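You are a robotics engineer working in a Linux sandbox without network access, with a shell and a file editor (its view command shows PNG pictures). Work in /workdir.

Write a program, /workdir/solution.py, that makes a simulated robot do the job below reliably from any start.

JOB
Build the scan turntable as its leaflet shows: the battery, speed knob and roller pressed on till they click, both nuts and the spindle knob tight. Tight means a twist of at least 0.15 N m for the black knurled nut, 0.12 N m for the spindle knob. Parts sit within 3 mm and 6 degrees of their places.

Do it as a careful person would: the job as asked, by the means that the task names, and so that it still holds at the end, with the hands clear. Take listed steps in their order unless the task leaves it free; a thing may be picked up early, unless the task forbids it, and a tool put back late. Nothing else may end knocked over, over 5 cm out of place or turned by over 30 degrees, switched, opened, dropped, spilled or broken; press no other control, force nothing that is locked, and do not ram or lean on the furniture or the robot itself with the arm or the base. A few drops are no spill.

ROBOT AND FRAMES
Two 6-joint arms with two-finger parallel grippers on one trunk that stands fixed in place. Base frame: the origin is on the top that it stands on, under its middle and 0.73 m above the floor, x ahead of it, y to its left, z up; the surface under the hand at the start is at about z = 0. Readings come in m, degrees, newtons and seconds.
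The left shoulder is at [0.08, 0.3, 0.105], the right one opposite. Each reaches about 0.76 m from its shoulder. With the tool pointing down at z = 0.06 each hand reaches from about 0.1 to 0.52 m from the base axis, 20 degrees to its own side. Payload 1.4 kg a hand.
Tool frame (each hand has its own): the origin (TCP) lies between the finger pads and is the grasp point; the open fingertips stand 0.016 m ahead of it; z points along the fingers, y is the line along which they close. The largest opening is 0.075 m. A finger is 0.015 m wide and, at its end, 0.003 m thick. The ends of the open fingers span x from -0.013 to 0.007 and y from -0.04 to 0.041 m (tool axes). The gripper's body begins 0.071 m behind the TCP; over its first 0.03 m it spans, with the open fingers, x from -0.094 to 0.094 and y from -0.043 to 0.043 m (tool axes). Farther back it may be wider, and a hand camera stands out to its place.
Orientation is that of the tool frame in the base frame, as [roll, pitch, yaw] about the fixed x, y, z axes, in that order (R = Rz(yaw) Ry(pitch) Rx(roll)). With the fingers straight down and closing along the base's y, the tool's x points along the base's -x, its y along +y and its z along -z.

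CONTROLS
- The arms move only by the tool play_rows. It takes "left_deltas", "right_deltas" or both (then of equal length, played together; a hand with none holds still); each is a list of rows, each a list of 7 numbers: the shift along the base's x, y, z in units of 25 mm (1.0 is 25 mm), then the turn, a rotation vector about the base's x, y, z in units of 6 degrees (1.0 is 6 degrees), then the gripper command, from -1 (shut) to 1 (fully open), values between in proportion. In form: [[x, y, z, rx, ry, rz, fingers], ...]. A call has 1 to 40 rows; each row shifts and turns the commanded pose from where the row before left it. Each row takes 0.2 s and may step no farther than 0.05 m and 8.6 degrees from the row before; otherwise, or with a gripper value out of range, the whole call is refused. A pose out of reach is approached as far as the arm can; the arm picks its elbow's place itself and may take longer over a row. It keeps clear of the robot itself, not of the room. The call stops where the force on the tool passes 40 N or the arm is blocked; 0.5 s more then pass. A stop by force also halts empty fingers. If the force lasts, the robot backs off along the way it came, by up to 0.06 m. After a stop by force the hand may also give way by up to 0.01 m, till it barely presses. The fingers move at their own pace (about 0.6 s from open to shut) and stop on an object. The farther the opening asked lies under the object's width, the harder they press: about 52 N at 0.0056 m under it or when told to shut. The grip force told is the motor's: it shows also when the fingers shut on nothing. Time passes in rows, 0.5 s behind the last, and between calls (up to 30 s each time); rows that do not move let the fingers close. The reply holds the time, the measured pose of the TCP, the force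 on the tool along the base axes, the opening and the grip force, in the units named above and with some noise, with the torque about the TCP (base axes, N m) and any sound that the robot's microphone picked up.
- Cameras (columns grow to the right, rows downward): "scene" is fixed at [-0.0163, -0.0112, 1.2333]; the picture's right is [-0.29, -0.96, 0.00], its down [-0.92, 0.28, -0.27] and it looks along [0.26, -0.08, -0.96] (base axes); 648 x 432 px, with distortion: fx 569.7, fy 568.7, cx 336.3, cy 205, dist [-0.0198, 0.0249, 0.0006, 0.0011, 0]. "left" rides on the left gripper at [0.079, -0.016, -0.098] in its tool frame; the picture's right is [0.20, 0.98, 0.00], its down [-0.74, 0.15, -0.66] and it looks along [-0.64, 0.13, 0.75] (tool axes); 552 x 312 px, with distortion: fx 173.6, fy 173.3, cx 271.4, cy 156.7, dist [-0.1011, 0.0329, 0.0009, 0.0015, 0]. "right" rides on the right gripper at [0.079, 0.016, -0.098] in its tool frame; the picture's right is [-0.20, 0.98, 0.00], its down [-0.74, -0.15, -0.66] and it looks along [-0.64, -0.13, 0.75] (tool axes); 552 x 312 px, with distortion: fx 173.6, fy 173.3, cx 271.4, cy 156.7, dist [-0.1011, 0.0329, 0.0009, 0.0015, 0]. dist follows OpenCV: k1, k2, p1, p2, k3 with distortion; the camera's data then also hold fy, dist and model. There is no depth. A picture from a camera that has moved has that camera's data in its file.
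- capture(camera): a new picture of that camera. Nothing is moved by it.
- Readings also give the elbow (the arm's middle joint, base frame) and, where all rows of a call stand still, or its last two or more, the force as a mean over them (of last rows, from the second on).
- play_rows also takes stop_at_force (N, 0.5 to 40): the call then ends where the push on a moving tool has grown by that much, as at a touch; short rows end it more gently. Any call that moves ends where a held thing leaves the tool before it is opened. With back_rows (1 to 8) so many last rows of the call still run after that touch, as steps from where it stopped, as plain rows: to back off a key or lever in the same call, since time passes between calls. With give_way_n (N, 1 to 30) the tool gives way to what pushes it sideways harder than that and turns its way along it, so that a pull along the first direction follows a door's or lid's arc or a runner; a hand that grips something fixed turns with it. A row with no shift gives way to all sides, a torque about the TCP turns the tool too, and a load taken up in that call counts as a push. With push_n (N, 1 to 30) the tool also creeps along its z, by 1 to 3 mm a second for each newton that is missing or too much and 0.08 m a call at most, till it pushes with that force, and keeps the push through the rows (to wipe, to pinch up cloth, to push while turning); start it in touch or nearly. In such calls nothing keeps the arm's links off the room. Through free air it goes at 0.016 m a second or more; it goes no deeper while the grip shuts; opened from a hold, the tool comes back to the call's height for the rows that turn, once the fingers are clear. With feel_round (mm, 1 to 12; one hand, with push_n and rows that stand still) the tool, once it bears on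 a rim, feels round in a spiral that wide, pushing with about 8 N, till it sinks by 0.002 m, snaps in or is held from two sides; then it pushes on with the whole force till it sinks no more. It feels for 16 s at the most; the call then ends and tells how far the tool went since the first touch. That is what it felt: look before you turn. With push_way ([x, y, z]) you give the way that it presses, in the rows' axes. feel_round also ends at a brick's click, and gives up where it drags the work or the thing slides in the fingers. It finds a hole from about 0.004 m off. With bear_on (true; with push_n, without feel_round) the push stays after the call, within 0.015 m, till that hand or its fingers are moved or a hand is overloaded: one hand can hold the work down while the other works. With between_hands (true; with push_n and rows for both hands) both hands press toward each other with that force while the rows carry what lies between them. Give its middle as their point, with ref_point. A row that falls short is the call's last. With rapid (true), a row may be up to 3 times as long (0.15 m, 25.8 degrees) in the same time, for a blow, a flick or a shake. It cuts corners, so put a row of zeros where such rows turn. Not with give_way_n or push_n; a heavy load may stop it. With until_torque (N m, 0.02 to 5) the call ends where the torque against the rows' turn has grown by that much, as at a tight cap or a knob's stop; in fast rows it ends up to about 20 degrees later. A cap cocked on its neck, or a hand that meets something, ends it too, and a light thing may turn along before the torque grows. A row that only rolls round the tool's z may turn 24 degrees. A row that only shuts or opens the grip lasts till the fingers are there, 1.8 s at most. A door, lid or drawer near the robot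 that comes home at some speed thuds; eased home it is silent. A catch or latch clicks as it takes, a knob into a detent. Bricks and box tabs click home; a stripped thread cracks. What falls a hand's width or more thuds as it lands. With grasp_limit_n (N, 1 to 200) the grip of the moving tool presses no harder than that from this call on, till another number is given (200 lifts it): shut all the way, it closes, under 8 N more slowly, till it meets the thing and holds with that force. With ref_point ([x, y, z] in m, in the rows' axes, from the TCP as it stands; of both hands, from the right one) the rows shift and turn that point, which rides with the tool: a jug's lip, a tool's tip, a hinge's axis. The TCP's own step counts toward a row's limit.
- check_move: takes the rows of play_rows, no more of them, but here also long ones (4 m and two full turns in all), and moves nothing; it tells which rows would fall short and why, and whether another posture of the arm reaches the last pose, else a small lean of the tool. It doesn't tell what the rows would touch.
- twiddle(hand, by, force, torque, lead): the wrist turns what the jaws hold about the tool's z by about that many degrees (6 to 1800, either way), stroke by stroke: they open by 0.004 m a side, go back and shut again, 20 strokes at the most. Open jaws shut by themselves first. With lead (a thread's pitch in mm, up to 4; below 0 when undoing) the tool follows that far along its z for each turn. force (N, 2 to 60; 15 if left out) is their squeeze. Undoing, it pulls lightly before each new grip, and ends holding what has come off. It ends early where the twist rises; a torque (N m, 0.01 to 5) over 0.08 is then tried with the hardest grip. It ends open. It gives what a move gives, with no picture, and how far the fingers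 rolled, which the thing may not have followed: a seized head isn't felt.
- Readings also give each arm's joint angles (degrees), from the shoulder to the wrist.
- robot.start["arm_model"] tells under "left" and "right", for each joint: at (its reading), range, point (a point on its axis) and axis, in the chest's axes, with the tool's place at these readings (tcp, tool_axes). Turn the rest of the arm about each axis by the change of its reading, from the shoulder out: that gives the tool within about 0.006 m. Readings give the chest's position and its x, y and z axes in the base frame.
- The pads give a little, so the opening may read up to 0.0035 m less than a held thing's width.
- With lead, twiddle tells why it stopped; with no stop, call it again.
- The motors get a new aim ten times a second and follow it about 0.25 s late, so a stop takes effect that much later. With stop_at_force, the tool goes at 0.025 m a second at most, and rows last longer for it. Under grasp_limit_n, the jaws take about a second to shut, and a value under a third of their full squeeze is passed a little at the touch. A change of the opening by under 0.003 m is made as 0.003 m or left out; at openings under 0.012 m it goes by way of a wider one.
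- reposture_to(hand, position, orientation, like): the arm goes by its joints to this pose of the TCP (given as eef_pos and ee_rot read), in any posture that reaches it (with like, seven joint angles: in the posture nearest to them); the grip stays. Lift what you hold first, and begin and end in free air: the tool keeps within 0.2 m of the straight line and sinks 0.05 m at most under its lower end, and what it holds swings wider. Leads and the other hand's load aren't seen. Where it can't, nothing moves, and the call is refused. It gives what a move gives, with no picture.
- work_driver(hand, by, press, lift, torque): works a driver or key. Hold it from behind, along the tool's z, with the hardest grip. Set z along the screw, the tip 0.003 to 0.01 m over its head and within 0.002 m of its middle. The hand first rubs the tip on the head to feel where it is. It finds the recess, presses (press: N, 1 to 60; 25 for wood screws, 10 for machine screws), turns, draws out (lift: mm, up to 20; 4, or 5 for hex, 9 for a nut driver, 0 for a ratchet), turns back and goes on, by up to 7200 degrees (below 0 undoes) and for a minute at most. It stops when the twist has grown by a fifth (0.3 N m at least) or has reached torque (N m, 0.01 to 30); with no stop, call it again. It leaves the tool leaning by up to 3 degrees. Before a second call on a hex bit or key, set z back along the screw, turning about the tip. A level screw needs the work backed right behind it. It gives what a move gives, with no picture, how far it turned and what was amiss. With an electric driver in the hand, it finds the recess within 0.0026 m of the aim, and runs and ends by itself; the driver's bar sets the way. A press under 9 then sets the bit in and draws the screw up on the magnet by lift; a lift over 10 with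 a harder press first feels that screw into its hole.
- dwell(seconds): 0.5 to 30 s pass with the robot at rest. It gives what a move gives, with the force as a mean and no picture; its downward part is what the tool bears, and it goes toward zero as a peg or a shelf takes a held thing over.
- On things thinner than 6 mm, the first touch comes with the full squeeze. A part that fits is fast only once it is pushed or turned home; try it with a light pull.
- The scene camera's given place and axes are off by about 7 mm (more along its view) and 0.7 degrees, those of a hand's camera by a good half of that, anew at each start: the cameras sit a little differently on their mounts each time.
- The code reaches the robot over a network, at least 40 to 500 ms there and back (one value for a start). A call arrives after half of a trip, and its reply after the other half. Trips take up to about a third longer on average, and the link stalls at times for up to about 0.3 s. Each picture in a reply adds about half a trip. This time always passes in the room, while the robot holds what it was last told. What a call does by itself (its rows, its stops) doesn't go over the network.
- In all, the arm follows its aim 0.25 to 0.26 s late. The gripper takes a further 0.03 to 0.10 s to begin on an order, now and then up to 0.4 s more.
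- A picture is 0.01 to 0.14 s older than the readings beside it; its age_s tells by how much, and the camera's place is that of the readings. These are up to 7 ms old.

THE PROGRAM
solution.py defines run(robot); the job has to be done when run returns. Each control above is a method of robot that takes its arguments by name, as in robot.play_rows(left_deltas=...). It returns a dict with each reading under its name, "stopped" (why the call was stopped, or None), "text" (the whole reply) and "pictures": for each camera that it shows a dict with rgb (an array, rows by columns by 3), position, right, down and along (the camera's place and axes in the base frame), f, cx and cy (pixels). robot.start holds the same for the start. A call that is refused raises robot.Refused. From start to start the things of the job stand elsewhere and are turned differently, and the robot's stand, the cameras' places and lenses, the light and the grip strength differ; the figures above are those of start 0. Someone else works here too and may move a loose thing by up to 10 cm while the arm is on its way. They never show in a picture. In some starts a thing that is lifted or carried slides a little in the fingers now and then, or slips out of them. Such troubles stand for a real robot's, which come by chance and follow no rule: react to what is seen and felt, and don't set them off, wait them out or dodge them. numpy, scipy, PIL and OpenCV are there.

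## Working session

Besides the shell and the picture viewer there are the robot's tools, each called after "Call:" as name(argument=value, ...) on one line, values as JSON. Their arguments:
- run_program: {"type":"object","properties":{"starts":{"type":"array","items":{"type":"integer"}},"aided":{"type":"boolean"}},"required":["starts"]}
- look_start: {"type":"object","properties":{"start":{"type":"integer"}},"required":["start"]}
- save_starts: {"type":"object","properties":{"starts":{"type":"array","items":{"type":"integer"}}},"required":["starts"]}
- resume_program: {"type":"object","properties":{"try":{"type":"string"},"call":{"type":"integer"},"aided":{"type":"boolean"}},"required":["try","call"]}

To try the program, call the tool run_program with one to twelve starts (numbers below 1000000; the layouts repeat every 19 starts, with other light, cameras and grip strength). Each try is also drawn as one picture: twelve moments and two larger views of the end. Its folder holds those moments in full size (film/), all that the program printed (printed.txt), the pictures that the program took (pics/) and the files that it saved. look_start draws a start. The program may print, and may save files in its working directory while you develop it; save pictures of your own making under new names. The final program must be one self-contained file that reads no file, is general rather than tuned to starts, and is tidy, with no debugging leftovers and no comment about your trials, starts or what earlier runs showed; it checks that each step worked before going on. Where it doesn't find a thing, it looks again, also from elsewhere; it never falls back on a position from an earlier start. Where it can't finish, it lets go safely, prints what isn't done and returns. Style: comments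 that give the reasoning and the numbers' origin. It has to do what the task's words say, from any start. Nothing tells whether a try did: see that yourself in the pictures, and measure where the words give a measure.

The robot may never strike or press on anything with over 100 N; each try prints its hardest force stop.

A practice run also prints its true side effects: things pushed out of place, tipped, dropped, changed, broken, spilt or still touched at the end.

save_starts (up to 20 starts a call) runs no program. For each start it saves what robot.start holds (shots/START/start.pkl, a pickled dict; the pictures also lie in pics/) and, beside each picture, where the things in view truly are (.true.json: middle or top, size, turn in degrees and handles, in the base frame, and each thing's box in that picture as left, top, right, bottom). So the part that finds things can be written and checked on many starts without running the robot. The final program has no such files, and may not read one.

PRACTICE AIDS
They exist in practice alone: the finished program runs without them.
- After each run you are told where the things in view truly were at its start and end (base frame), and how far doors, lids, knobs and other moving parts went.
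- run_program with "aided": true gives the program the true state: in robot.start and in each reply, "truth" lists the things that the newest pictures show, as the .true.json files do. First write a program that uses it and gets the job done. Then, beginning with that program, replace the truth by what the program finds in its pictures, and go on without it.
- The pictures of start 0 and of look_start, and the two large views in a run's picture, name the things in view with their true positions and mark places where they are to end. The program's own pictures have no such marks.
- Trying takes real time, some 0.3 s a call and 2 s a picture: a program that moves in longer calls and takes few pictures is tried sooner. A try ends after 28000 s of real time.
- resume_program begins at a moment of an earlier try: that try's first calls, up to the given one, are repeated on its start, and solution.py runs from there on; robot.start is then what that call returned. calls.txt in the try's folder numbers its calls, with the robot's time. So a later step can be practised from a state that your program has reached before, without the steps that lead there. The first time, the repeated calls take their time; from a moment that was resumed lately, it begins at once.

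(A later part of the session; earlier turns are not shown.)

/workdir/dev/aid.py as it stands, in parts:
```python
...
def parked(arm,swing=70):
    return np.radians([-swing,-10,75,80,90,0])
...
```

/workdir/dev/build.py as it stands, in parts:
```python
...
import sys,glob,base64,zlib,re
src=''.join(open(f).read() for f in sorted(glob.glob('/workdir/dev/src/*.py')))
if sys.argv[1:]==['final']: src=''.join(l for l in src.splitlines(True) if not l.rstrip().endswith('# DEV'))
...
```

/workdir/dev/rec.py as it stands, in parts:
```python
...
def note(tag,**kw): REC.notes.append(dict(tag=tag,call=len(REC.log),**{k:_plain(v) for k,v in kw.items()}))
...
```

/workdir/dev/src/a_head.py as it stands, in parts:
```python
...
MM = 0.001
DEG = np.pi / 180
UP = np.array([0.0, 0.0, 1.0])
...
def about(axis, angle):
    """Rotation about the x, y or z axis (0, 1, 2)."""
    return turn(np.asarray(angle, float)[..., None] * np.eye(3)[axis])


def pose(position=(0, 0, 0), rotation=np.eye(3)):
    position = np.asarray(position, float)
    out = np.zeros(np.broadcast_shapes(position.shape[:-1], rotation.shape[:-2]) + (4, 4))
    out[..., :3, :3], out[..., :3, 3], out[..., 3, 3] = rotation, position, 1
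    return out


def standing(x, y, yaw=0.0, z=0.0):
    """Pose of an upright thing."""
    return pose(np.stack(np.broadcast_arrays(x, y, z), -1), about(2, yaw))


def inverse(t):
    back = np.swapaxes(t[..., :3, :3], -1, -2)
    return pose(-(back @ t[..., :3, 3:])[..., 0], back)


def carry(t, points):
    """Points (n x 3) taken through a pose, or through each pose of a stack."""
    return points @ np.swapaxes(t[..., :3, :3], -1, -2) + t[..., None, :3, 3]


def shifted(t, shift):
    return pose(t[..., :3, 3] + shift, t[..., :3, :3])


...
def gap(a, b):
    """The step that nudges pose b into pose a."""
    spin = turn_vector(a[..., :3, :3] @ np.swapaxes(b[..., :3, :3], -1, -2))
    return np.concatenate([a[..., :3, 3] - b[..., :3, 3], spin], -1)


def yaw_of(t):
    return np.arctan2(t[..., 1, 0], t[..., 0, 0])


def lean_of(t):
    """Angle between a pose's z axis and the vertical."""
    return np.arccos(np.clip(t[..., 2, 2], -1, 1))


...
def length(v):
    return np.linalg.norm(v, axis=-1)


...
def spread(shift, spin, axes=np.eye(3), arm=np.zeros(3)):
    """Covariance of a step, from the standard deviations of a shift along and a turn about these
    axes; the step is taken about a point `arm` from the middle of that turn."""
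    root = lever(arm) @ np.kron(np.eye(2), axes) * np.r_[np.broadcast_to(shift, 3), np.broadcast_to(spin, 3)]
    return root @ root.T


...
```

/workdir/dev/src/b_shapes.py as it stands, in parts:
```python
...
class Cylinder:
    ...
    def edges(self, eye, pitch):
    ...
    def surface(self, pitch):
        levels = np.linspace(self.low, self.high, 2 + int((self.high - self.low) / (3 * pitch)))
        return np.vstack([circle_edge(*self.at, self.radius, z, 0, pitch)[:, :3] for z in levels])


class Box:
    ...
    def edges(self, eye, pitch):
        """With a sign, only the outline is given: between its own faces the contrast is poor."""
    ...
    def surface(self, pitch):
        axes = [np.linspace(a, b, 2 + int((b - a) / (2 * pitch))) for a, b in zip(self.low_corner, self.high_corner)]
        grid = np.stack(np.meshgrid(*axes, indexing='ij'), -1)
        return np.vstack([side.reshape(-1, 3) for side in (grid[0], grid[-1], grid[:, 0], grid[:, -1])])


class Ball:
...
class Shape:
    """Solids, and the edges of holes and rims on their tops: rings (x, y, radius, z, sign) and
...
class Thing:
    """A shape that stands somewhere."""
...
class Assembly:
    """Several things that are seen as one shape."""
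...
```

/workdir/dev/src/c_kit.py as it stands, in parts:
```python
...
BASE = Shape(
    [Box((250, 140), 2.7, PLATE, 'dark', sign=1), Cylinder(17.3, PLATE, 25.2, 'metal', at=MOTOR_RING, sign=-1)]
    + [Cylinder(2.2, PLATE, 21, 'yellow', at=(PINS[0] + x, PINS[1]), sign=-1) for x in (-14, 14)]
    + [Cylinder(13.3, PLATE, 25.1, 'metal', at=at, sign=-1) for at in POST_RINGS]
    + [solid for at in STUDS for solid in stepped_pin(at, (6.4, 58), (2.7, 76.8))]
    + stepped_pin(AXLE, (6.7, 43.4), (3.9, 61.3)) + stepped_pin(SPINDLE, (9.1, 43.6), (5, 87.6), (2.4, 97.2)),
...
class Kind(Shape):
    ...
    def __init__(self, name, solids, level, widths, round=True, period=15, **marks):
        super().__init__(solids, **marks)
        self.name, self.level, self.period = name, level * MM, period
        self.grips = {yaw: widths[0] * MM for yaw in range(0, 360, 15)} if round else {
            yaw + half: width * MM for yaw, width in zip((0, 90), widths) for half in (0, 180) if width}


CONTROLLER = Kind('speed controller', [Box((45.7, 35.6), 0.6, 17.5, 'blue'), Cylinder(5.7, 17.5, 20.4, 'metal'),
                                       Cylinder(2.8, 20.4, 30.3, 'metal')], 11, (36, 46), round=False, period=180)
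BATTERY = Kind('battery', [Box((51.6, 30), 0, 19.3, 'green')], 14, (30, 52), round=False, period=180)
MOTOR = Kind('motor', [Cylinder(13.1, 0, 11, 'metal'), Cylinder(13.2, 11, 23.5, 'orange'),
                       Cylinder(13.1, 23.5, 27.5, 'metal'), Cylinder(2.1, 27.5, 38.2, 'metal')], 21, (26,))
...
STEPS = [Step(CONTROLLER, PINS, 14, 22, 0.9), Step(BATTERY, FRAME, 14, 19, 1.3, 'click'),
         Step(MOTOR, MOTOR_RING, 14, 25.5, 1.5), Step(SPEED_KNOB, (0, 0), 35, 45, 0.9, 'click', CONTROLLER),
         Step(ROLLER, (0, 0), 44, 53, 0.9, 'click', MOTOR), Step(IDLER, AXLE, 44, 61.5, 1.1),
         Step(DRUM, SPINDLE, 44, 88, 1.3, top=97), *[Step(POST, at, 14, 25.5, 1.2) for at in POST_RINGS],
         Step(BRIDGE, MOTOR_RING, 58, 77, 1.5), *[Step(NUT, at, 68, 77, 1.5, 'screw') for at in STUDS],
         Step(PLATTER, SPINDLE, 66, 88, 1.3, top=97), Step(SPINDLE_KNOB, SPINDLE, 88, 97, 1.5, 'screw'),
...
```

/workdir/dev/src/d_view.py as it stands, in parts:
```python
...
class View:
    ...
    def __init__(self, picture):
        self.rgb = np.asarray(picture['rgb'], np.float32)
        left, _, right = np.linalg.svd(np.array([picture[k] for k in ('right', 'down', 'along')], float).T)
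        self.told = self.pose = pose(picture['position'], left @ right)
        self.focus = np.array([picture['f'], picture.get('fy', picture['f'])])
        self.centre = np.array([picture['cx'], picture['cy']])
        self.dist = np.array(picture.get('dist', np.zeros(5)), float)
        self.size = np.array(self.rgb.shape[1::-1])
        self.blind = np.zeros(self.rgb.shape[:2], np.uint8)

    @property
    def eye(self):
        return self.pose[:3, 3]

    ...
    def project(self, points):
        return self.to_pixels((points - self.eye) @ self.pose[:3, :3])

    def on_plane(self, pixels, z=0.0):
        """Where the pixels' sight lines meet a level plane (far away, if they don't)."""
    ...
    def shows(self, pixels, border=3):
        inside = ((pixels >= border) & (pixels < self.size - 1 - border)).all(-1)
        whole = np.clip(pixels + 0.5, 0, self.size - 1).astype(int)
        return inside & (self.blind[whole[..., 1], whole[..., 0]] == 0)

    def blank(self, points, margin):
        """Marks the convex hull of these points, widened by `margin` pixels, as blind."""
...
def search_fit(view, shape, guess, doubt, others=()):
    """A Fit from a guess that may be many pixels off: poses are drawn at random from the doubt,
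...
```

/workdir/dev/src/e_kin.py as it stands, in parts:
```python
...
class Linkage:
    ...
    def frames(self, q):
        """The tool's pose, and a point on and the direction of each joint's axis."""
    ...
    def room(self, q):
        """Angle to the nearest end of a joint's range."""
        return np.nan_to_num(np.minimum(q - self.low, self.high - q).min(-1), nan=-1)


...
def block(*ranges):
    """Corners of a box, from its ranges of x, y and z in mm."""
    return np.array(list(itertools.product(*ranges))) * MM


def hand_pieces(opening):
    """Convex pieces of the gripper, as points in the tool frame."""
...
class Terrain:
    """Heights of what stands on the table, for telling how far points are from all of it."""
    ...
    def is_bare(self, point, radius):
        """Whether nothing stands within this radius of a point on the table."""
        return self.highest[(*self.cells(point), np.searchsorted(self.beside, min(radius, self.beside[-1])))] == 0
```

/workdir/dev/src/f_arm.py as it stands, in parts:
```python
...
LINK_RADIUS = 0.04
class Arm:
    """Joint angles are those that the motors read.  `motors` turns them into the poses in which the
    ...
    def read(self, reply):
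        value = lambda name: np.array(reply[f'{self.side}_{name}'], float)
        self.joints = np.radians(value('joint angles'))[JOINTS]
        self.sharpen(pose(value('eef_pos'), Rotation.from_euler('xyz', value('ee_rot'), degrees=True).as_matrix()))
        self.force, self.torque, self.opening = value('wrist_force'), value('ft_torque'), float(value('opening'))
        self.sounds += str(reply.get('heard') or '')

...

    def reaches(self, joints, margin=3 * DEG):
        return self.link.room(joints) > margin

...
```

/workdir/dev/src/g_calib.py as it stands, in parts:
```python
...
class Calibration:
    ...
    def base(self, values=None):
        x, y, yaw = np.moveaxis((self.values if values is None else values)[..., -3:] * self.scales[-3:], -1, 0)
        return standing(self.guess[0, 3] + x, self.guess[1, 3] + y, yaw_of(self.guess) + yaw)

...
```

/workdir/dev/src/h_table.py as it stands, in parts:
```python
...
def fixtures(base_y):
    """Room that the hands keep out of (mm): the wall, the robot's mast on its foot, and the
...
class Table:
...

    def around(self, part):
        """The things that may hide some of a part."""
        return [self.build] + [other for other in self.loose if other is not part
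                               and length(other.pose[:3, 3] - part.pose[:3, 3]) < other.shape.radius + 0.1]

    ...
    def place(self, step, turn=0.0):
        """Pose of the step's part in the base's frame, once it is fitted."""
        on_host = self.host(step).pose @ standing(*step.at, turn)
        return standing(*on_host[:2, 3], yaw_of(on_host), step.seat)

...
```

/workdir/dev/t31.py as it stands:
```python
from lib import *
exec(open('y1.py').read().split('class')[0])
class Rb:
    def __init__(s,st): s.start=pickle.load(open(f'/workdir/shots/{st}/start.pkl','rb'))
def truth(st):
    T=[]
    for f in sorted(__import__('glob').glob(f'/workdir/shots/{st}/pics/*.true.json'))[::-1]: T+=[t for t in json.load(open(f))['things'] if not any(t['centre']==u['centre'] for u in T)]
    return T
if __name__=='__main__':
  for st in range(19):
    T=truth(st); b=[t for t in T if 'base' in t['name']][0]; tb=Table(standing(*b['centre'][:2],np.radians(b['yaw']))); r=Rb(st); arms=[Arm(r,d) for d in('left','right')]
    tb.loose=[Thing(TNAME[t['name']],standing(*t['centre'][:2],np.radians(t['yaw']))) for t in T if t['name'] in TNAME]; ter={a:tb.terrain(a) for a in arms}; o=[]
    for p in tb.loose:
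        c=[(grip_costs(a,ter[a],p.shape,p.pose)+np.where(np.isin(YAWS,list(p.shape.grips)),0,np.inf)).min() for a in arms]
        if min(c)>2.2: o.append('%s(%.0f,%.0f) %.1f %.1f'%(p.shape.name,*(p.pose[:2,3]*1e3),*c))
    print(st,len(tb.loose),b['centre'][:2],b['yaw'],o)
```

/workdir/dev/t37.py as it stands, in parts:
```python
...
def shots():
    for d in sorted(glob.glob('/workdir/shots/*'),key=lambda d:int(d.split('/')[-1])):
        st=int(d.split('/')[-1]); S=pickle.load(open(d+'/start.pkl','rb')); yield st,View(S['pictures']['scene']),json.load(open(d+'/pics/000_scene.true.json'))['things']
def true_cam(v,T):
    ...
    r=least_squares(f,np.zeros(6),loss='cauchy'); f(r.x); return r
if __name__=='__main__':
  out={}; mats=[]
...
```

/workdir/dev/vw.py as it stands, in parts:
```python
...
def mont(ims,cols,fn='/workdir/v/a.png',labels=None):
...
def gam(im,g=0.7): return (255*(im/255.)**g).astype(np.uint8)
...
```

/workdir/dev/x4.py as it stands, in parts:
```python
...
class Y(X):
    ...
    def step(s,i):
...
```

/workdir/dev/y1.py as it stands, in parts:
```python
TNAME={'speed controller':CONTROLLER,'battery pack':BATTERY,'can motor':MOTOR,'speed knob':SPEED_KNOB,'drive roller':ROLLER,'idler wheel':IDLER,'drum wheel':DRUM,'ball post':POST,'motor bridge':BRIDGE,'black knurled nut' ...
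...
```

```bash
cd /workdir/dev; cat > src/e_scan.py <<'E'


# ---------------------------------------------------------------------------
# Finding things: each kind is drawn into the picture, to see where it explains the colours.
# ---------------------------------------------------------------------------

# A tone is log brightness, log red over green, and log blue over green, all counted from the
# mat's, so that exposure and colour cast drop out.  These are the measured tones of upper faces.
TONES = {'white': (0.5, 0.31, 0.1), 'metal': (-0.05, 0.28, 0.11), 'grey': (-0.3, 0.28, 0.17),
         'dark': (-0.5, 0.25, 0.13), 'black': (-0.75, 0.23, 0.13), 'blue': (-0.22, -0.05, 0.62),
         'green': (-0.2, -0.28, -0.24), 'yellow': (-0.05, 0.5, -1.1), 'orange': (-0.15, 0.98, -0.41),
         'copper': (-0.1, 0.75, -0.25), 'red': (-0.38, 1.41, 0.23), 'wood': (0.05, 0.57, -0.25)}
SHADE = np.array([-0.4, -0.1, -0.05])  # What a side face differs by.
TONE_WEIGHTS = np.float32([1, 2.5, 2.5])  # Brightness varies 2.5 times as much as hue does.


def grown(mask, pixels):
    return cv2.dilate(mask.astype(np.uint8), cv2.getStructuringElement(cv2.MORPH_ELLIPSE, (2 * pixels + 1,) * 2)) > 0


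class Sighting(Thing):
    """`gain` is how much of the picture's difference from bare mat the thing explains;
    `quality`, up to 1, how fully it does so, and how clear of other things it stands."""

    def __init__(self, shape, place, gain, quality):
        super().__init__(shape, place)
        self.gain, self.quality = gain, quality


class Scan:
    """The tones of a view, but for the pixels that the `known` things cover."""
    BORDER = 4

    def __init__(self, view, known=()):
        self.view = view = copy.copy(view)
        view.blind = view.blind.copy()
        for piece in (piece for thing in known for piece in thing.pieces):
            view.blank(piece, 1)
        self.open = (view.blind == 0).astype(np.float32)
        tones = np.log(view.rgb + 12) @ np.float32([[1 / 3, 1, 0], [1 / 3, -1, -1], [1 / 3, 0, 1]])
        green = (tones[..., 1] < -0.15) & (np.abs(tones[..., 2] + 0.13) < 0.15)
        self.tones = tones - np.median(tones[green], 0) if green.any() else tones
        # Shadows only darken the mat; glare brightens it and washes out its colour.
        light, red, blue = cv2.split(cv2.GaussianBlur(self.tones, (0, 0), 0.8))
        self.mat = self.open * ((np.abs(blue) < 0.11) & (red > -0.17) & (light > -0.85)
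                                & (red < 0.11 + 0.3 * np.clip(light, 0, 0.4)))
        pure = self.open * ~grown(self.mat == 0, 1)
        self.backdrop = (cv2.GaussianBlur(self.tones * pure[..., None], (0, 0), 6)
                         / (cv2.GaussianBlur(pure, (0, 0), 6)[..., None] + 0.01))
        self.excess = (self.tones - self.backdrop) * TONE_WEIGHTS * self.open[..., None]

    def draw(self, shape, place):
        """A patch with the thing's tones times their cover, the cover, and the patch's corner."""
        pieces = [carry(place, piece) for piece in shape.pieces]
        pixels = [self.view.project(piece) for piece in pieces]
        low = np.floor(np.vstack(pixels).min(0)).astype(int) - self.BORDER
        size = np.minimum(np.ceil(np.vstack(pixels).max(0)).astype(int) + self.BORDER + 1 - low, self.view.size)
        fine = 3 if size.max() < 50 else 1
        patch = np.zeros((*size[::-1] * fine, 4), np.float32)
        for i in np.argsort([-length(piece.mean(0) - self.view.eye) for piece in pieces]):
            tone, z = np.array(TONES[shape.solids[i].colour]), pieces[i][:, 2]
            corners = ((pixels[i] - low + 0.5) * fine).astype(np.int32)
            # Of a ball, or of a solid that does not stand level, most of what shows faces up.
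            top = z > z.max() - MM / 2
            cv2.fillConvexPoly(patch, cv2.convexHull(corners), (*tone + SHADE * (top.sum() > 7), 1))
            cv2.fillConvexPoly(patch, cv2.convexHull(corners[top]), (*tone, 1))
        patch = cv2.GaussianBlur(cv2.resize(patch, size, interpolation=cv2.INTER_AREA), (0, 0), 0.7)
        return patch[..., :3], patch[..., 3], low

    @staticmethod
    def window(image, low, high):
        """Part of an image; it is zero beyond the image's edges."""
        return cv2.warpAffine(image, np.float32([[1, 0, -low[0]], [0, 1, -low[1]]]), high - low, flags=cv2.INTER_NEAREST)

    def match(self, shape, place, reach):
        """The best Sighting of a thing within `reach` pixels of this place."""
        tones, cover, low = self.draw(shape, place)
        high = low + cover.shape[::-1]
        excess, visible, mat = (self.window(image, low - reach, high + reach) for image in (self.excess, self.open, self.mat))
        expected = (tones - cover[..., None] * self.window(self.backdrop, low, high).mean((0, 1))) * TONE_WEIGHTS
        power, body = (expected * expected).sum(2), cover > 0.1
        rim = grown(body, 3) & ~grown(body, 1)
        total = lambda image, kernel: cv2.matchTemplate(image, kernel.astype(np.float32), cv2.TM_CCORR)
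        gain = 2 * total(excess, expected) - total(visible, power)
        quality = (gain / np.maximum(total((excess * excess).sum(2), body), 0.6 * power.sum())
                   * np.minimum(1, total(mat, rim) / np.maximum(0.7 * total(visible, rim), 0.3 * rim.sum())))
        best = np.unravel_index(np.argmax(np.maximum(gain, 0) * quality), gain.shape)
        middle = carry(place, shape.middle[None])
        moved = self.view.on_plane(self.view.project(middle) + best[::-1] - reach, middle[0, 2])
        return Sighting(shape, shifted(place, (moved - middle)[0]), gain[best], quality[best])

    def search(self, shape, postures, wanted, tile=64, least=0.45):
        """Sightings of a shape in any of these postures, wherever `wanted` holds for its middle.
        Within a tile of the picture a thing looks much the same, wherever it is."""
        found = []
        for corner in itertools.product(*(range(0, size, tile) for size in self.view.size)):
            corners = corner + tile * np.array([[0.5, 0.5], [0, 0], [0, 1], [1, 0], [1, 1]])
            spots = self.view.on_plane(corners, carry(postures[0], shape.middle[None])[0, 2])
            if wanted(spots).any() and self.window(self.open - self.mat, *corners[1::3].astype(int)).sum() > 8:
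                for posture in postures:
                    seen = self.match(shape, shifted(posture, spots[0] * [1, 1, 0]), tile // 2 + 2)
                    if seen.quality > least - 0.2 and wanted(seen.pose[:3, 3]):
                        found.append(self.match(shape, seen.pose, 3))
        return [seen for seen in found if seen.quality > least]


def overlap(a, b):
    """Whether two things on the table would take up the same room."""
    ends = [np.vstack(thing.pieces)[:, :2].astype(np.float32) / MM for thing in (a, b)]
    return cv2.intersectConvexConvex(*map(cv2.convexHull, ends))[0] > 20


def likeliest(sightings):
    """The best sightings that can all be true at once."""
    kept = []
    for seen in sorted(sightings, key=lambda seen: -seen.gain * seen.quality):
        if not any(overlap(seen, other) for other in kept):
            kept.append(seen)
    return kept
E
python3 - <<'E'
def sub(f,a,b):
    s=open('/workdir/dev/src/'+f).read(); assert s.count(a)==1,(f,a,s.count(a)); open('/workdir/dev/src/'+f,'w').write(s.replace(a,b))
sub('c_kit.py',"Cylinder(13.2, 11, 23.5, 'orange')","Cylinder(13.2, 11, 23.5, 'copper')")
sub('c_kit.py',"""            yaw + half: width * MM for yaw, width in zip((0, 90), widths) for half in (0, 180) if width}
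""","""            yaw + half: width * MM for yaw, width in zip((0, 90), widths) for half in (0, 180) if width}
        # The turns in which it is looked for; a long thing takes finer ones.
        self.upright = standing(0, 0, np.arange(0, period, 15 if self.radius > 0.04 else 30) * DEG)
""")
open('/workdir/dev/src/c_kit.py','a').write("KINDS = list(dict.fromkeys(step.kind for step in STEPS))\n")
E
cat > t38.py <<'E'
from t37 import *
def show(v,F,sc=2):
    im=cv2.resize(gam(v.rgb.astype(np.uint8)),None,fx=sc,fy=sc,interpolation=cv2.INTER_CUBIC)
    for f in F:
        u=(v.project(np.vstack(f.pieces))+.5)*sc; cv2.polylines(im,[cv2.convexHull(u.astype(np.int32))],True,(255,0,255),1)
        cv2.putText(im,'%s %.0f'%(getattr(f.shape,'name','x').split()[-1][:4],getattr(f,'quality',0)*100),(int(u[:,0].max()),int(u[:,1].min())+4),0,.42,(255,255,0),1,cv2.LINE_AA)
    return im
def detect(v,base,far=9):
    sc=Scan(v,[Thing(BASE,base)]); want=lambda p:(p[...,0]>.03)&(p[...,0]<.7)&(p[...,1]>-.7)&(p[...,1]<base[1,3]+.47)&(length(p-v.eye)<far)
    return sc,likeliest([s for k in KINDS for s in sc.search(k,k.upright,want)])
if __name__=='__main__':
  ims=[]
  for st,v,T in shots():
    if str(st) not in sys.argv[1:]: continue
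    true_cam(v,T); b=[t for t in T if 'base' in t['name']][0]; t0=time.time(); sc,F=detect(v,standing(*b['centre'][:2],np.radians(b['yaw']))); print(time.time()-t0)
    ims+=[show(v,F,1.2),cv2.resize(np.clip(np.abs(sc.excess)*100+(sc.mat[...,None]==0)*50,0,255).astype(np.uint8),None,fx=1.2,fy=1.2)]
  mont(ims,2)
E
python3 t38.py 0 16
```

```text
5.812669992446899
5.8312087059021
```

View /workdir/v/a.png

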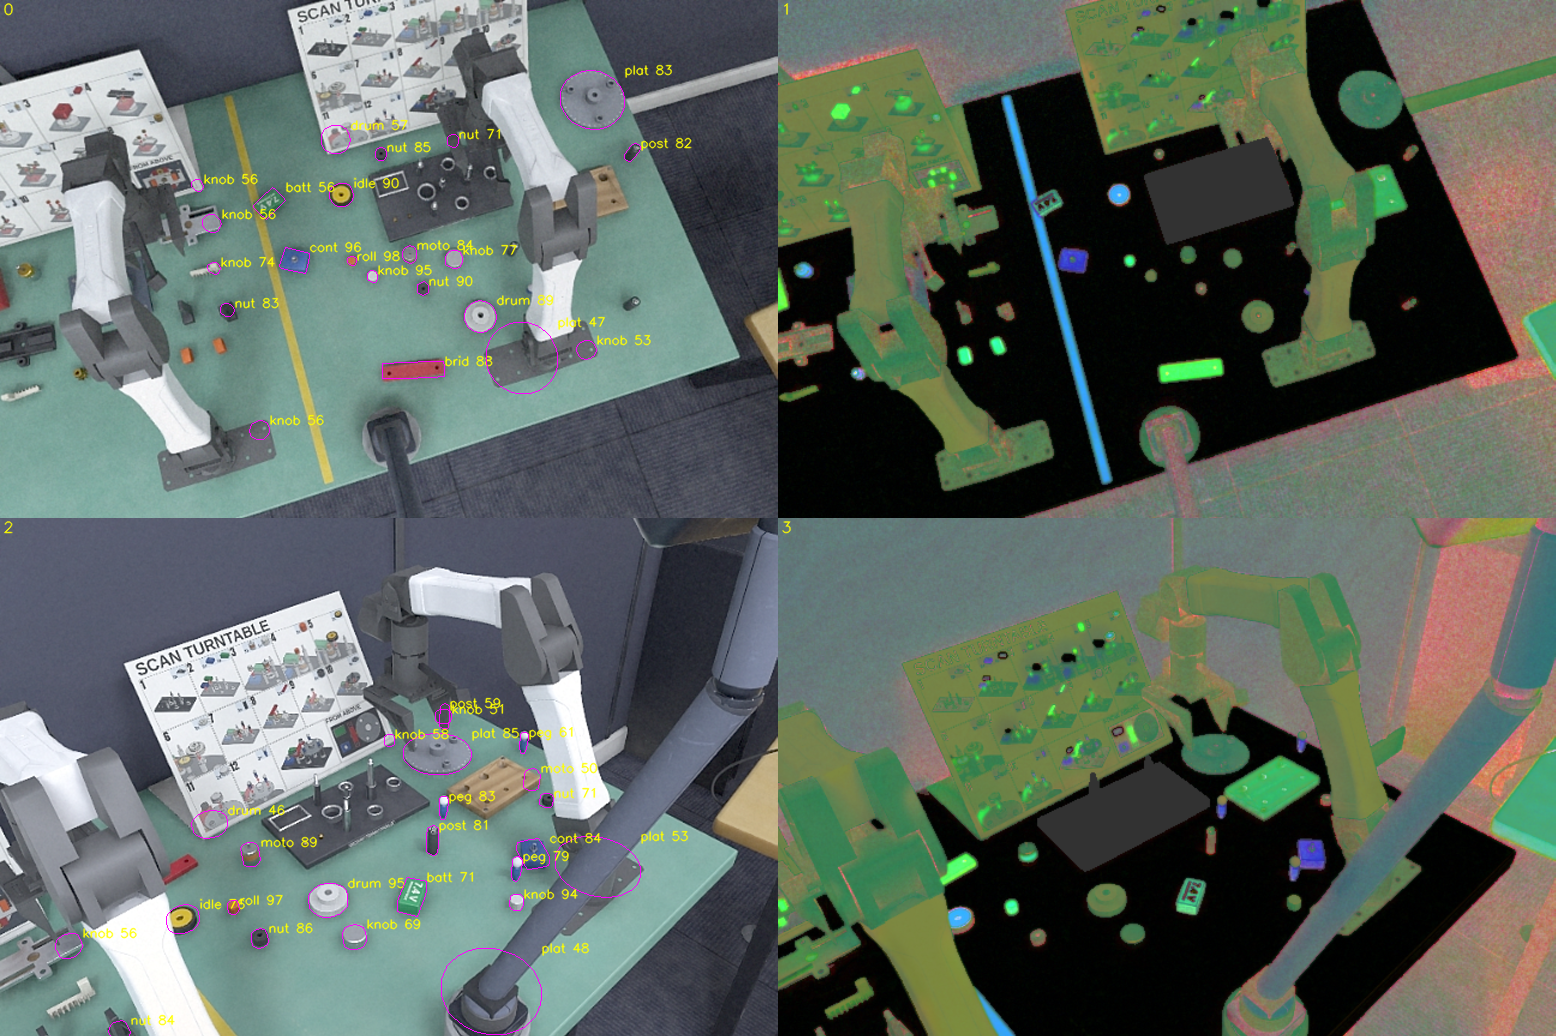

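```bash
cd /workdir/dev; cat > t39.py <<'E'
from t37 import *
from t38 import show
LEAFLET=Shape([Box((306,433),0,3,'white',sign=-1)],pitch=6)
lean=pose(0*UP,about(1,-60*DEG))@pose([.153,0,0])
ims=[]
for st,v,T in shots():
    if st>18: break
    true_cam(v,T); b=[t for t in T if 'base' in t['name']][0]; o=[];F=[]
    for dy in 0,.69:
        g=standing(.54,b['centre'][1]+dy)@lean; f=search_fit(v,LEAFLET,g,spread([.015,.05,.001],[.1*DEG,1*DEG,2*DEG])); p=f.pose@inverse(lean); F.append(Thing(LEAFLET,f.pose))
        o.append('m%.2f n%d x%.0f dy%.0f z%.0f yaw%.0f t%.0f'%(f.match,f.count,p[0,3]*1e3,(p[1,3]-b['centre'][1])*1e3,p[2,3]*1e3,np.degrees(yaw_of(p)),np.degrees(lean_of(p))))
    print(st,b['centre'][:2],b['yaw'],*o,sep=' | '); ims.append(show(v,F,.6))
mont(ims[:12],4)
E
python3 t39.py
```

```text
0 | [0.411, -0.223] | -89.0 | m0.63 n165 x554 dy-28 z-3 yaw0 t2 | m0.80 n153 x554 dy655 z-3 yaw-0 t2
1 | [0.4, -0.063] | -93.0 | m0.64 n201 x559 dy28 z-3 yaw0 t2 | m0.42 n17 x589 dy649 z-0 yaw3 t0
2 | [0.407, -0.095] | -90.0 | m0.70 n150 x554 dy5 z0 yaw0 t0 | m0.57 n76 x553 dy726 z0 yaw0 t0
3 | [0.355, -0.084] | -92.0 | m0.71 n140 x503 dy-17 z-0 yaw-0 t0 | m0.25 n73 x505 dy691 z-1 yaw-1 t0
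4 | [0.407, -0.045] | -90.0 | m0.78 n139 x548 dy17 z-0 yaw2 t0 | m0.57 n110 x554 dy640 z0 yaw0 t0
5 | [0.407, -0.045] | -90.0 | m0.77 n172 x551 dy5 z-2 yaw1 t2 | m0.23 n70 x475 dy645 z1 yaw2 t1
6 | [0.403, 0.0] | 88.0 | m0.75 n148 x555 dy10 z-0 yaw0 t0 | m0.56 n70 x555 dy683 z-1 yaw0 t1
7 | [0.407, -0.059] | -74.0 | m0.82 n191 x555 dy8 z-3 yaw0 t2 | m0.73 n102 x554 dy691 z-2 yaw-0 t1
8 | [0.44, -0.065] | -90.0 | m0.78 n250 x547 dy-63 z-3 yaw-1 t2 | m0.75 n188 x555 dy645 z-3 yaw0 t2
9 | [0.403, 0.002] | -85.0 | m0.83 n206 x557 dy-43 z-3 yaw-0 t2 | m0.99 n97 x552 dy630 z0 yaw0 t0
10 | [0.407, -0.095] | -90.0 | m0.73 n141 x549 dy22 z-0 yaw-1 t0 | m0.55 n83 x554 dy715 z-1 yaw0 t1
11 | [0.407, -0.045] | -90.0 | m0.76 n158 x549 dy6 z-0 yaw1 t0 | m0.72 n144 x554 dy677 z-2 yaw-0 t2
12 | [0.396, -0.008] | -88.0 | m0.81 n164 x556 dy18 z-3 yaw-0 t2 | m0.69 n95 x555 dy625 z-1 yaw-0 t1
13 | [0.375, -0.063] | -98.0 | m0.75 n249 x502 dy-15 z-3 yaw-2 t2 | m0.44 n68 x504 dy755 z0 yaw-0 t0
14 | [0.407, -0.045] | -90.0 | m0.79 n149 x554 dy6 z-1 yaw0 t1 | m0.61 n86 x552 dy690 z0 yaw0 t0
15 | [0.407, -0.245] | -90.0 | m0.69 n224 x554 dy-6 z-3 yaw0 t2 | m0.83 n145 x553 dy676 z-3 yaw0 t2
16 | [0.439, -0.145] | -94.0 | m0.89 n250 x560 dy-9 z-5 yaw1 t1 | m0.56 n34 x552 dy676 z-0 yaw1 t0
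17 | [0.411, -0.149] | -90.0 | m0.78 n249 x555 dy24 z-3 yaw-1 t2 | m0.78 n153 x554 dy681 z-3 yaw0 t2
18 | [0.401, -0.058] | -94.0 | m0.85 n182 x555 dy7 z-3 yaw0 t2 | m0.32 n46 x552 dy623 z-0 yaw1 t0
```

View /workdir/v/a.png

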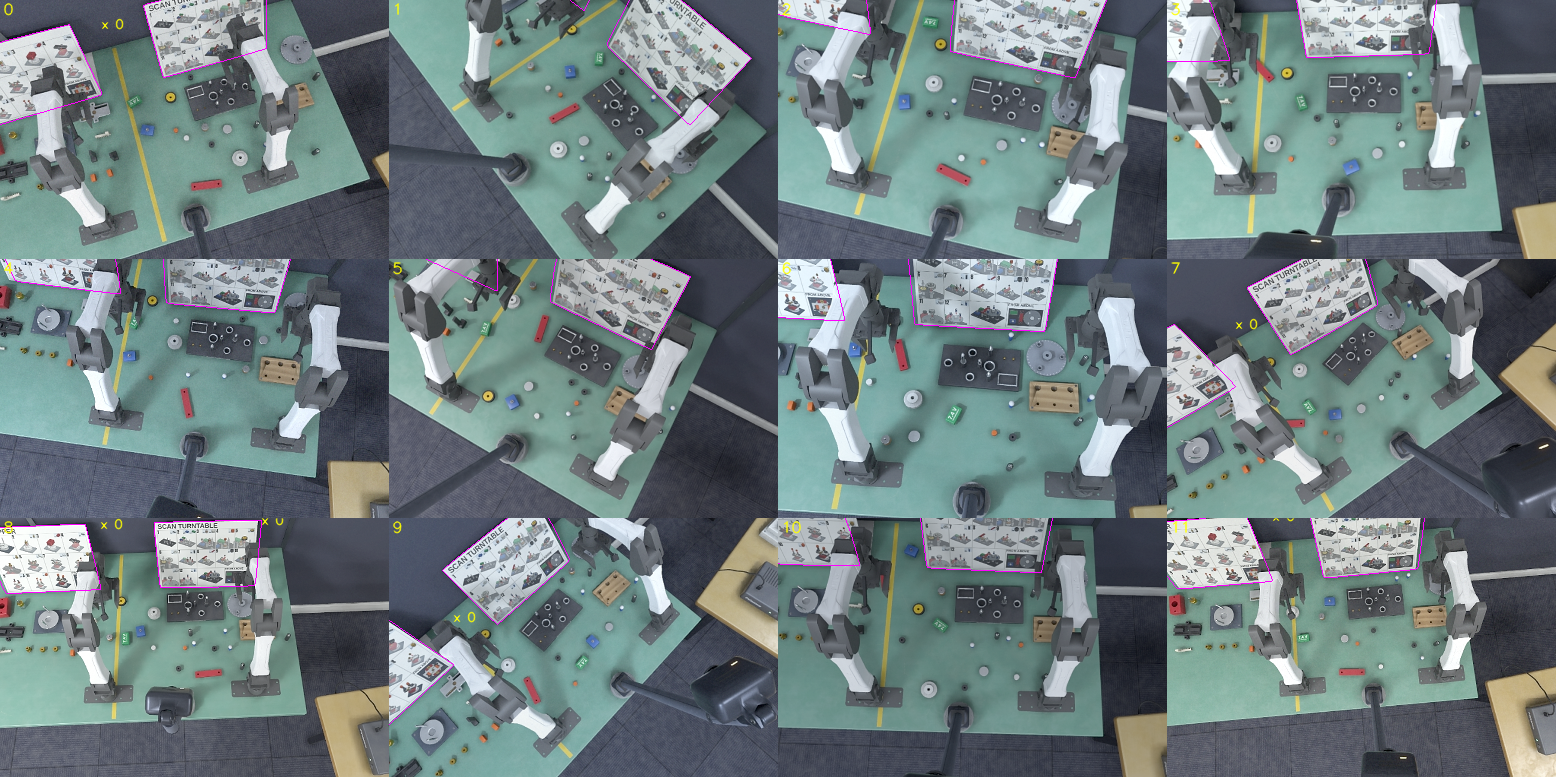

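```bash
cd /workdir/dev; python3 - <<'E'
def sub(f,a,b):
    s=open('/workdir/dev/src/'+f).read(); assert s.count(a)==1,(f,a,s.count(a)); open('/workdir/dev/src/'+f,'w').write(s.replace(a,b))
s=open('src/h_table.py').read()
tail=s[s.index("    def around(self, part):"):]
head='''

# ---------------------------------------------------------------------------
# What is known of the table.
# ---------------------------------------------------------------------------

MAST = Shape([Cylinder(radius, 0, top, 'dark') for radius, top in ((54, 15), (40, 70), (26, 1200))], pitch=9)
LEAFLET = Shape([Box((306, 433), 0, 3, 'white', sign=-1)], pitch=6)
LEANING = pose(0 * UP, about(1, -59 * DEG)) @ pose([0.153, 0, 0])  # A leaflet, from the middle of its foot.


def find_base(scan):
    """The base's pose, if the view shows it.  Only its rings and pins tell one end from the other."""
    ahead = lambda p: (p[..., 0] > 0.1) & (p[..., 0] < 0.65) & (np.abs(p[..., 1]) < 0.55)
    doubt = spread([4 * MM, 4 * MM, 8 * MM], [0.7 * DEG, 0.7 * DEG, 4 * DEG])
    fits = [search_fit(scan.view, BASE, seen.pose @ standing(0, 0, half), doubt) for half in (0, np.pi)
            for seen in likeliest(scan.search(BASE, standing(0, 0, np.arange(0, 180, 10) * DEG), ahead, 128, 0.35))[:3]]
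    best = max(fits, key=lambda fit: fit.match, default=None)
    note('find_base', fits=[(f.match, f.pose) for f in fits])  # DEV
    return standing(*best.pose[:2, 3], yaw_of(best.pose)) if best and best.match > 0.4 else None


def find_leaflets(view, base):
    """The room that the leaflets take, in strips: ours stands behind the base, the neighbour's to its left."""
    strips, guess = [], standing(base[0, 3] + 0.14, base[1, 3])
    for doubt in spread([0.03, 0.05, MM], [0.1 * DEG, DEG, 2 * DEG]), spread([4 * MM, 0.04, MM], [0.1 * DEG, DEG, DEG]):
        fit = max((search_fit(view, LEAFLET, guess @ LEANING, doubt) for _ in range(3)), key=lambda f: f.match)
        # One that is not made out is given more room.
        place, spare = (fit.pose, 6) if fit.match > 0.5 else (guess @ LEANING, 30)
        strips += [carry(place, block((x, x + 10), (-216 - spare, 216 + spare), (-3, spare))) for x in range(-153, 153, 10)]
        guess = place @ inverse(LEANING) @ pose([0, 0.67, 0])
    return strips


def find_rack(scan, base):
    """The wooden rack's outline, as a flat piece; it is 15 mm thick."""
    rows, columns = np.nonzero(ndimage.binary_opening(length((scan.tones - TONES['wood']) * TONE_WEIGHTS) < 0.55, iterations=2))
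    points = scan.view.on_plane(np.c_[columns, rows], 15 * MM) if len(rows) else np.zeros((0, 3))
    points = points[(np.abs(points[:, 0] - 0.35) < 0.3) & (np.abs(points[:, 1] - base[1, 3]) < 0.45)]
    if len(points) < 100:
        return []
    points = points[length(points - np.median(points, 0)) < 0.11]
    corners = cv2.boxPoints(cv2.minAreaRect(points[:, :2].astype(np.float32)))
    return [np.array([[*corner, z] for corner in corners for z in (0, 15 * MM)])]


class Table:
    """The base's pose, what is fitted to it (in its frame), the loose things, and what stands fixed."""

    def __init__(self, base, arms):
        self.base, self.arms = base, arms
        self.fitted, self.loose = [Thing(BASE, np.eye(4))], []
        self.fixtures, self.rack, self.overview = [], [], None

    @property
    def build(self):
        return Thing(Assembly(self.fitted), self.base)

    def chart(self, view):
        """Finds the fixtures in a picture of the scene camera.  The wall is where the mat ends."""
        self.fixtures = MAST.pieces + find_leaflets(view, self.base)
        scan = self.scan(view)
        wall = view.on_plane(np.argwhere(ndimage.binary_opening(scan.mat, iterations=4))[::20, ::-1])[:, 0].max()
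        self.fixtures.append(block((max(wall, self.base[0, 3] + 0.25) / MM, 900), (-900, 900), (0, 600)))
        self.rack = find_rack(scan, self.base)

    def scan(self, view):
        robot = [piece for arm in self.arms for piece in arm.pieces(arm is not view.arm)]
        return Scan(view, self.fixtures + self.rack + self.build.pieces + robot)

    def terrain(self, arm, extra=()):
        """All that is in this arm's way, with the other arm as a column where it is parked.  Beyond
        our share of the table the neighbour's things are not told apart."""
        y = 300 if arm.side == 'right' else -300
        others = [block((10, 110), (y - 50, y + 50), (0, 450)), block((150, 700), (self.base[1, 3] / MM + 560, 900), (0, 90))]
        things = [piece for thing in [self.build] + self.loose for piece in thing.pieces]
        return Terrain(self.fixtures + self.rack + things + others + list(extra))

    def is_ours(self, points):
        return (points[..., 0] > 0.02) & (points[..., 0] < 0.72) & (np.abs(points[..., 1] - self.base[1, 3]) < 0.56)

    def needed(self, kind):
        return sum(step.kind is kind for step in STEPS) - sum(thing.shape is kind for thing in self.fitted)

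    def parts(self, kind):
        """The loose things that are taken for the parts of this kind."""
        alike = [thing for thing in self.loose if thing.shape is kind and thing.worth > 0]
        return sorted(alike, key=lambda thing: -thing.worth)[:self.needed(kind)]

    def take_in(self, scan, kinds, wanted, near=False):
        """Brings the loose things up to date where `wanted` holds.  A sighting from `near` counts for
        more.  One beyond the yellow line, 0.35 m left of the base, is likely of the neighbour's things."""
        self.loose = [thing for thing in self.loose if not (wanted(thing.pose[:3, 3]) and scan.is_bare(thing))]
        for seen in likeliest([seen for kind in kinds for seen in scan.search(kind, kind.upright, wanted)]):
            seen.worth = seen.quality + 0.3 * near - 2 * np.clip(seen.pose[1, 3] - self.base[1, 3] - 0.35, 0, 0.15)
            rivals = [thing for thing in self.loose if overlap(thing, seen)]
            if all(abs(thing.worth) < seen.worth for thing in rivals) and not overlap(seen, Thing(BASE, self.base)):
                self.loose = [thing for thing in self.loose if thing not in rivals] + [seen]

'''
open('src/h_table.py','w').write(head+tail)
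f='e_scan.py'
sub(f,'''    `quality`, up to 1, how fully it does so, and how clear of other things it stands."""

    def __init__(self, shape, place, gain, quality):
        super().__init__(shape, place)
        self.gain, self.quality = gain, quality
''','''    `quality`, up to 1, how fully it does so, and how clear of other things it stands.  `worth`
    is how far it is believed; below 0, how firmly it is taken for something else."""

    def __init__(self, shape, place, gain, quality):
        super().__init__(shape, place)
        self.gain, self.quality, self.worth = gain, quality, quality
''')
sub(f,'but for the pixels that the `known` things cover','but for the pixels that the `known` convex pieces cover')
sub(f,'''        for piece in (piece for thing in known for piece in thing.pieces):
            view.blank(piece, 1)''','''        for piece in known:
            view.blank(piece, 1)''')
sub(f,'''    def match(self, shape, place, reach):
        """The best Sighting of a thing within `reach` pixels of this place."""''','''    def is_bare(self, thing, share=0.65):
        """Whether the picture shows the mat where this thing would be."""
        _, cover, low = self.draw(thing.shape, thing.pose)
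        return (self.window(self.mat, low, low + cover.shape[::-1]) * cover).sum() > share * cover.sum()

    def match(self, shape, place, reach, count=1):
        """The best sightings of a thing within `reach` pixels of this place."""''')
sub(f,'''        best = np.unravel_index(np.argmax(np.maximum(gain, 0) * quality), gain.shape)
        middle = carry(place, shape.middle[None])
        moved = self.view.on_plane(self.view.project(middle) + best[::-1] - reach, middle[0, 2])
        return Sighting(shape, shifted(place, (moved - middle)[0]), gain[best], quality[best])
''','''        score = np.maximum(gain, 0) * quality
        rows, columns = np.nonzero(score == cv2.dilate(score, np.ones((7, 7))))
        best = np.argsort(-score[rows, columns])[:count]
        middle = carry(place, shape.middle[None])
        moved = self.view.on_plane(self.view.project(middle) + np.c_[columns[best], rows[best]] - reach, middle[0, 2])
        return [Sighting(shape, shifted(place, shift), gain[at], quality[at])
                for shift, at in zip(moved - middle, zip(rows[best], columns[best]))]
''')
sub(f,'''                    seen = self.match(shape, shifted(posture, spots[0] * [1, 1, 0]), tile // 2 + 2)
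                    if seen.quality > least - 0.2 and wanted(seen.pose[:3, 3]):
                        found.append(self.match(shape, seen.pose, 3))
''','''                    for seen in self.match(shape, shifted(posture, spots[0] * [1, 1, 0]), tile // 2 + 2, 3):
                        if seen.quality > least - 0.2 and wanted(seen.pose[:3, 3]):
                            found += self.match(shape, seen.pose, 3)
''')
sub(f,"0.7 * total(visible, rim)","0.85 * total(visible, rim)")
sub('d_view.py',"        self.blind = np.zeros(self.rgb.shape[:2], np.uint8)\n","        self.blind = np.zeros(self.rgb.shape[:2], np.uint8)\n        self.arm = self.joints = None  # Of a hand's camera.\n")
sub('f_arm.py','''    def reaches(self, joints''','''    def pieces(self, with_hand):
        """Convex pieces that cover the arm, with the plate that it stands on."""
        tool, points, _ = self.link.frames(self.joints)
        foot, ball = points[0] * [1, 1, 0], Ball(1.1 * LINK_RADIUS / MM, 0, 'dark').surface(0.02)
        ends = [foot + LINK_RADIUS * UP, *points[1:5 if with_hand else 4]]
        links = [np.vstack([a + ball, b + ball]) for a, b in zip(ends, ends[1:])]
        hand = [carry(tool, piece) for piece in hand_pieces(self.opening)]
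        return [foot + block((-40, 40), (-104, 104), (0, 4))] + links + hand * with_hand

    def reaches(self, joints''')
E
echo "def note(*a,**k): NOTES.append((a,k))
NOTES=[]" >> lib.py
cat > t38.py <<'E'
from t37 import *
def show(v,F,sc=2,blind=None,cols=None):
    im=gam(v.rgb.astype(np.uint8))
    if blind is not None: im[blind>0]//=2
    im=cv2.resize(im,None,fx=sc,fy=sc,interpolation=cv2.INTER_CUBIC)
    for i,f in enumerate(F):
        u=(v.project(np.vstack(f.pieces))+.5)*sc; cv2.polylines(im,[cv2.convexHull(u.astype(np.int32))],True,(255,0,255),1)
        cv2.putText(im,'%s%.0f'%(getattr(f.shape,'name','x').replace('spindle ','S').split()[-1][:3],getattr(f,'quality',0)*100),(int(u[:,0].max()),int(u[:,1].min())+4),0,.42,cols[i] if cols else (255,255,0),1,cv2.LINE_AA)
    return im
def fix(v,base):
    fit=search_fit(v,BASE,base,spread([7*MM,7*MM,10*MM],.7*DEG,v.told[:3,:3],base[:3,3]-v.eye)); v.pose=base@inverse(fit.pose)@v.told; return fit.match
def one(a):
    st,v,T=a; t0=time.time(); b=[t for t in T if 'base' in t['name']][0]; B=standing(*b['centre'][:2],np.radians(b['yaw'])); r=Rb(st); arms=[Arm(r,d) for d in('left','right')]
    g=find_base(Scan(v,MAST.pieces+[p for a in arms for p in a.pieces(True)])); e=gap(g,B) if g is not None else np.zeros(6)
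    o='%d base %s %.0f m %s'%(st,(e[:2]*1e3).round(),np.degrees(e[5]),[round(float(m),2) for m,_ in NOTES[-1][1]['fits']]); t1=time.time()
    m=fix(v,B); tb=Table(B,arms); tb.chart(v); sc=tb.scan(v); tb.take_in(sc,KINDS,tb.is_ours); P=[p for k in KINDS for p in tb.parts(k)]; miss=[];E=[]
    for t in T:
        if t['name'] in TNAME:
            d=min([(length(p.pose[:2,3]-t['centre'][:2]),p.shape is TNAME[t['name']],p in P,p.shape.name) for p in tb.loose])
            u=v.project(np.array([t['centre']]))
            if d[0]<.015 and d[1] and d[2]: E.append(d[0])
            elif sc.view.shows(u)[0]: miss.append(t['name'][-5:]+('' if d[0]>.015 else '>'+d[3][-5:]))
    o+=' fix %.2f ok %d emax %.0f miss %s extra %d t %.0f %.0f'%(m,len(E),max(E)*1e3,miss,len(tb.loose)-len(P),t1-t0,time.time()-t1)
    return o,show(v,tb.loose,1.2,sc.view.blind,[(255,255,0) if p in P else (255,0,0) for p in tb.loose])
if __name__=='__main__':
    import multiprocessing as mp
    A=[a for a in shots() if str(a[0]) in sys.argv[1:] or sys.argv[1]=='all']; ims=[]
    for o,im in mp.Pool(2).map(one,A): print(o); ims.append(im)
    mont(ims[:4],2)
E
python3 t38.py 0 1 2 3 4 5 6 7 8 9 10 11 12 13 14 15 16 17 18
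```

```text
0 base [0. 0.] 0 m [] fix 0.72 ok 3 emax 5 miss [] extra 0 t 2 3
1 base [-4. 15.] 2 m [0.29, 0.34, 0.17, 0.31, 0.77, 0.18] fix 0.77 ok 12 emax 5 miss [' post', 'r peg> knob'] extra 11 t 13 8
2 base [ 6. 15.] -0 m [0.28, 0.36, 0.21, 0.27, 0.77, 0.24] fix 0.77 ok 14 emax 2 miss [] extra 4 t 13 8
3 base [ 6. -9.] -0 m [0.38, 0.28, 0.76, 0.3] fix 0.76 ok 12 emax 3 miss [] extra 5 t 11 6
4 base [ 6. -2.] -0 m [0.46, 0.83] fix 0.84 ok 10 emax 3 miss ['d nut>nut'] extra 9 t 8 5
5 base [3. 8.] 0 m [0.32, 0.39, 0.32, 0.84] fix 0.84 ok 11 emax 4 miss [' post', ' post> knob'] extra 8 t 10 7
6 base [0. 0.] 0 m [0.3, 0.18, 0.29, 0.27] fix 0.87 ok 8 emax 3 miss [' post> post'] extra 3 t 11 7
7 base [-8. -8.] -0 m [0.43, 0.84] fix 0.84 ok 13 emax 4 miss [' post> post'] extra 8 t 8 6
8 base [ 3. 18.] 1 m [0.41, 0.25, 0.82, 0.3] fix 0.85 ok 13 emax 3 miss [' post> post'] extra 5 t 10 6
9 base [ 2. -2.] 0 m [0.43, 0.32, 0.86, 0.29] fix 0.86 ok 13 emax 5 miss [] extra 8 t 6 5
10 base [8. 0.] -0 m [0.37, 0.79] fix 0.79 ok 12 emax 3 miss [] extra 8 t 11 8
11 base [ 1. 14.] -0 m [0.45, 0.87] fix 0.87 ok 10 emax 2 miss ['wheel'] extra 7 t 8 6
12 base [ 7. -2.] -0 m [0.45, 0.3, 0.3, 0.85, 0.32, 0.27] fix 0.85 ok 8 emax 2 miss [' post> post'] extra 3 t 12 7
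13 base [ 2. -5.] 0 m [0.4, 0.83] fix 0.81 ok 13 emax 5 miss [' post'] extra 9 t 8 6
14 base [-5. -4.] 0 m [0.44, 0.82] fix 0.82 ok 11 emax 2 miss [' post'] extra 4 t 10 8
15 base [-5. -3.] 1 m [0.48, 0.76] fix 0.73 ok 8 emax 4 miss [] extra 2 t 6 5
16 base [-16.  -2.] -0 m [0.43, 0.21, 0.84, 0.27] fix 0.86 ok 10 emax 5 miss [] extra 5 t 8 7
17 base [ -4. -15.] -1 m [0.43, 0.84] fix 0.84 ok 9 emax 2 miss [] extra 4 t 6 6
18 base [  8. -11.] 1 m [0.35, 0.81] fix 0.82 ok 11 emax 2 miss ['r peg> knob'] extra 8 t 14 7
```

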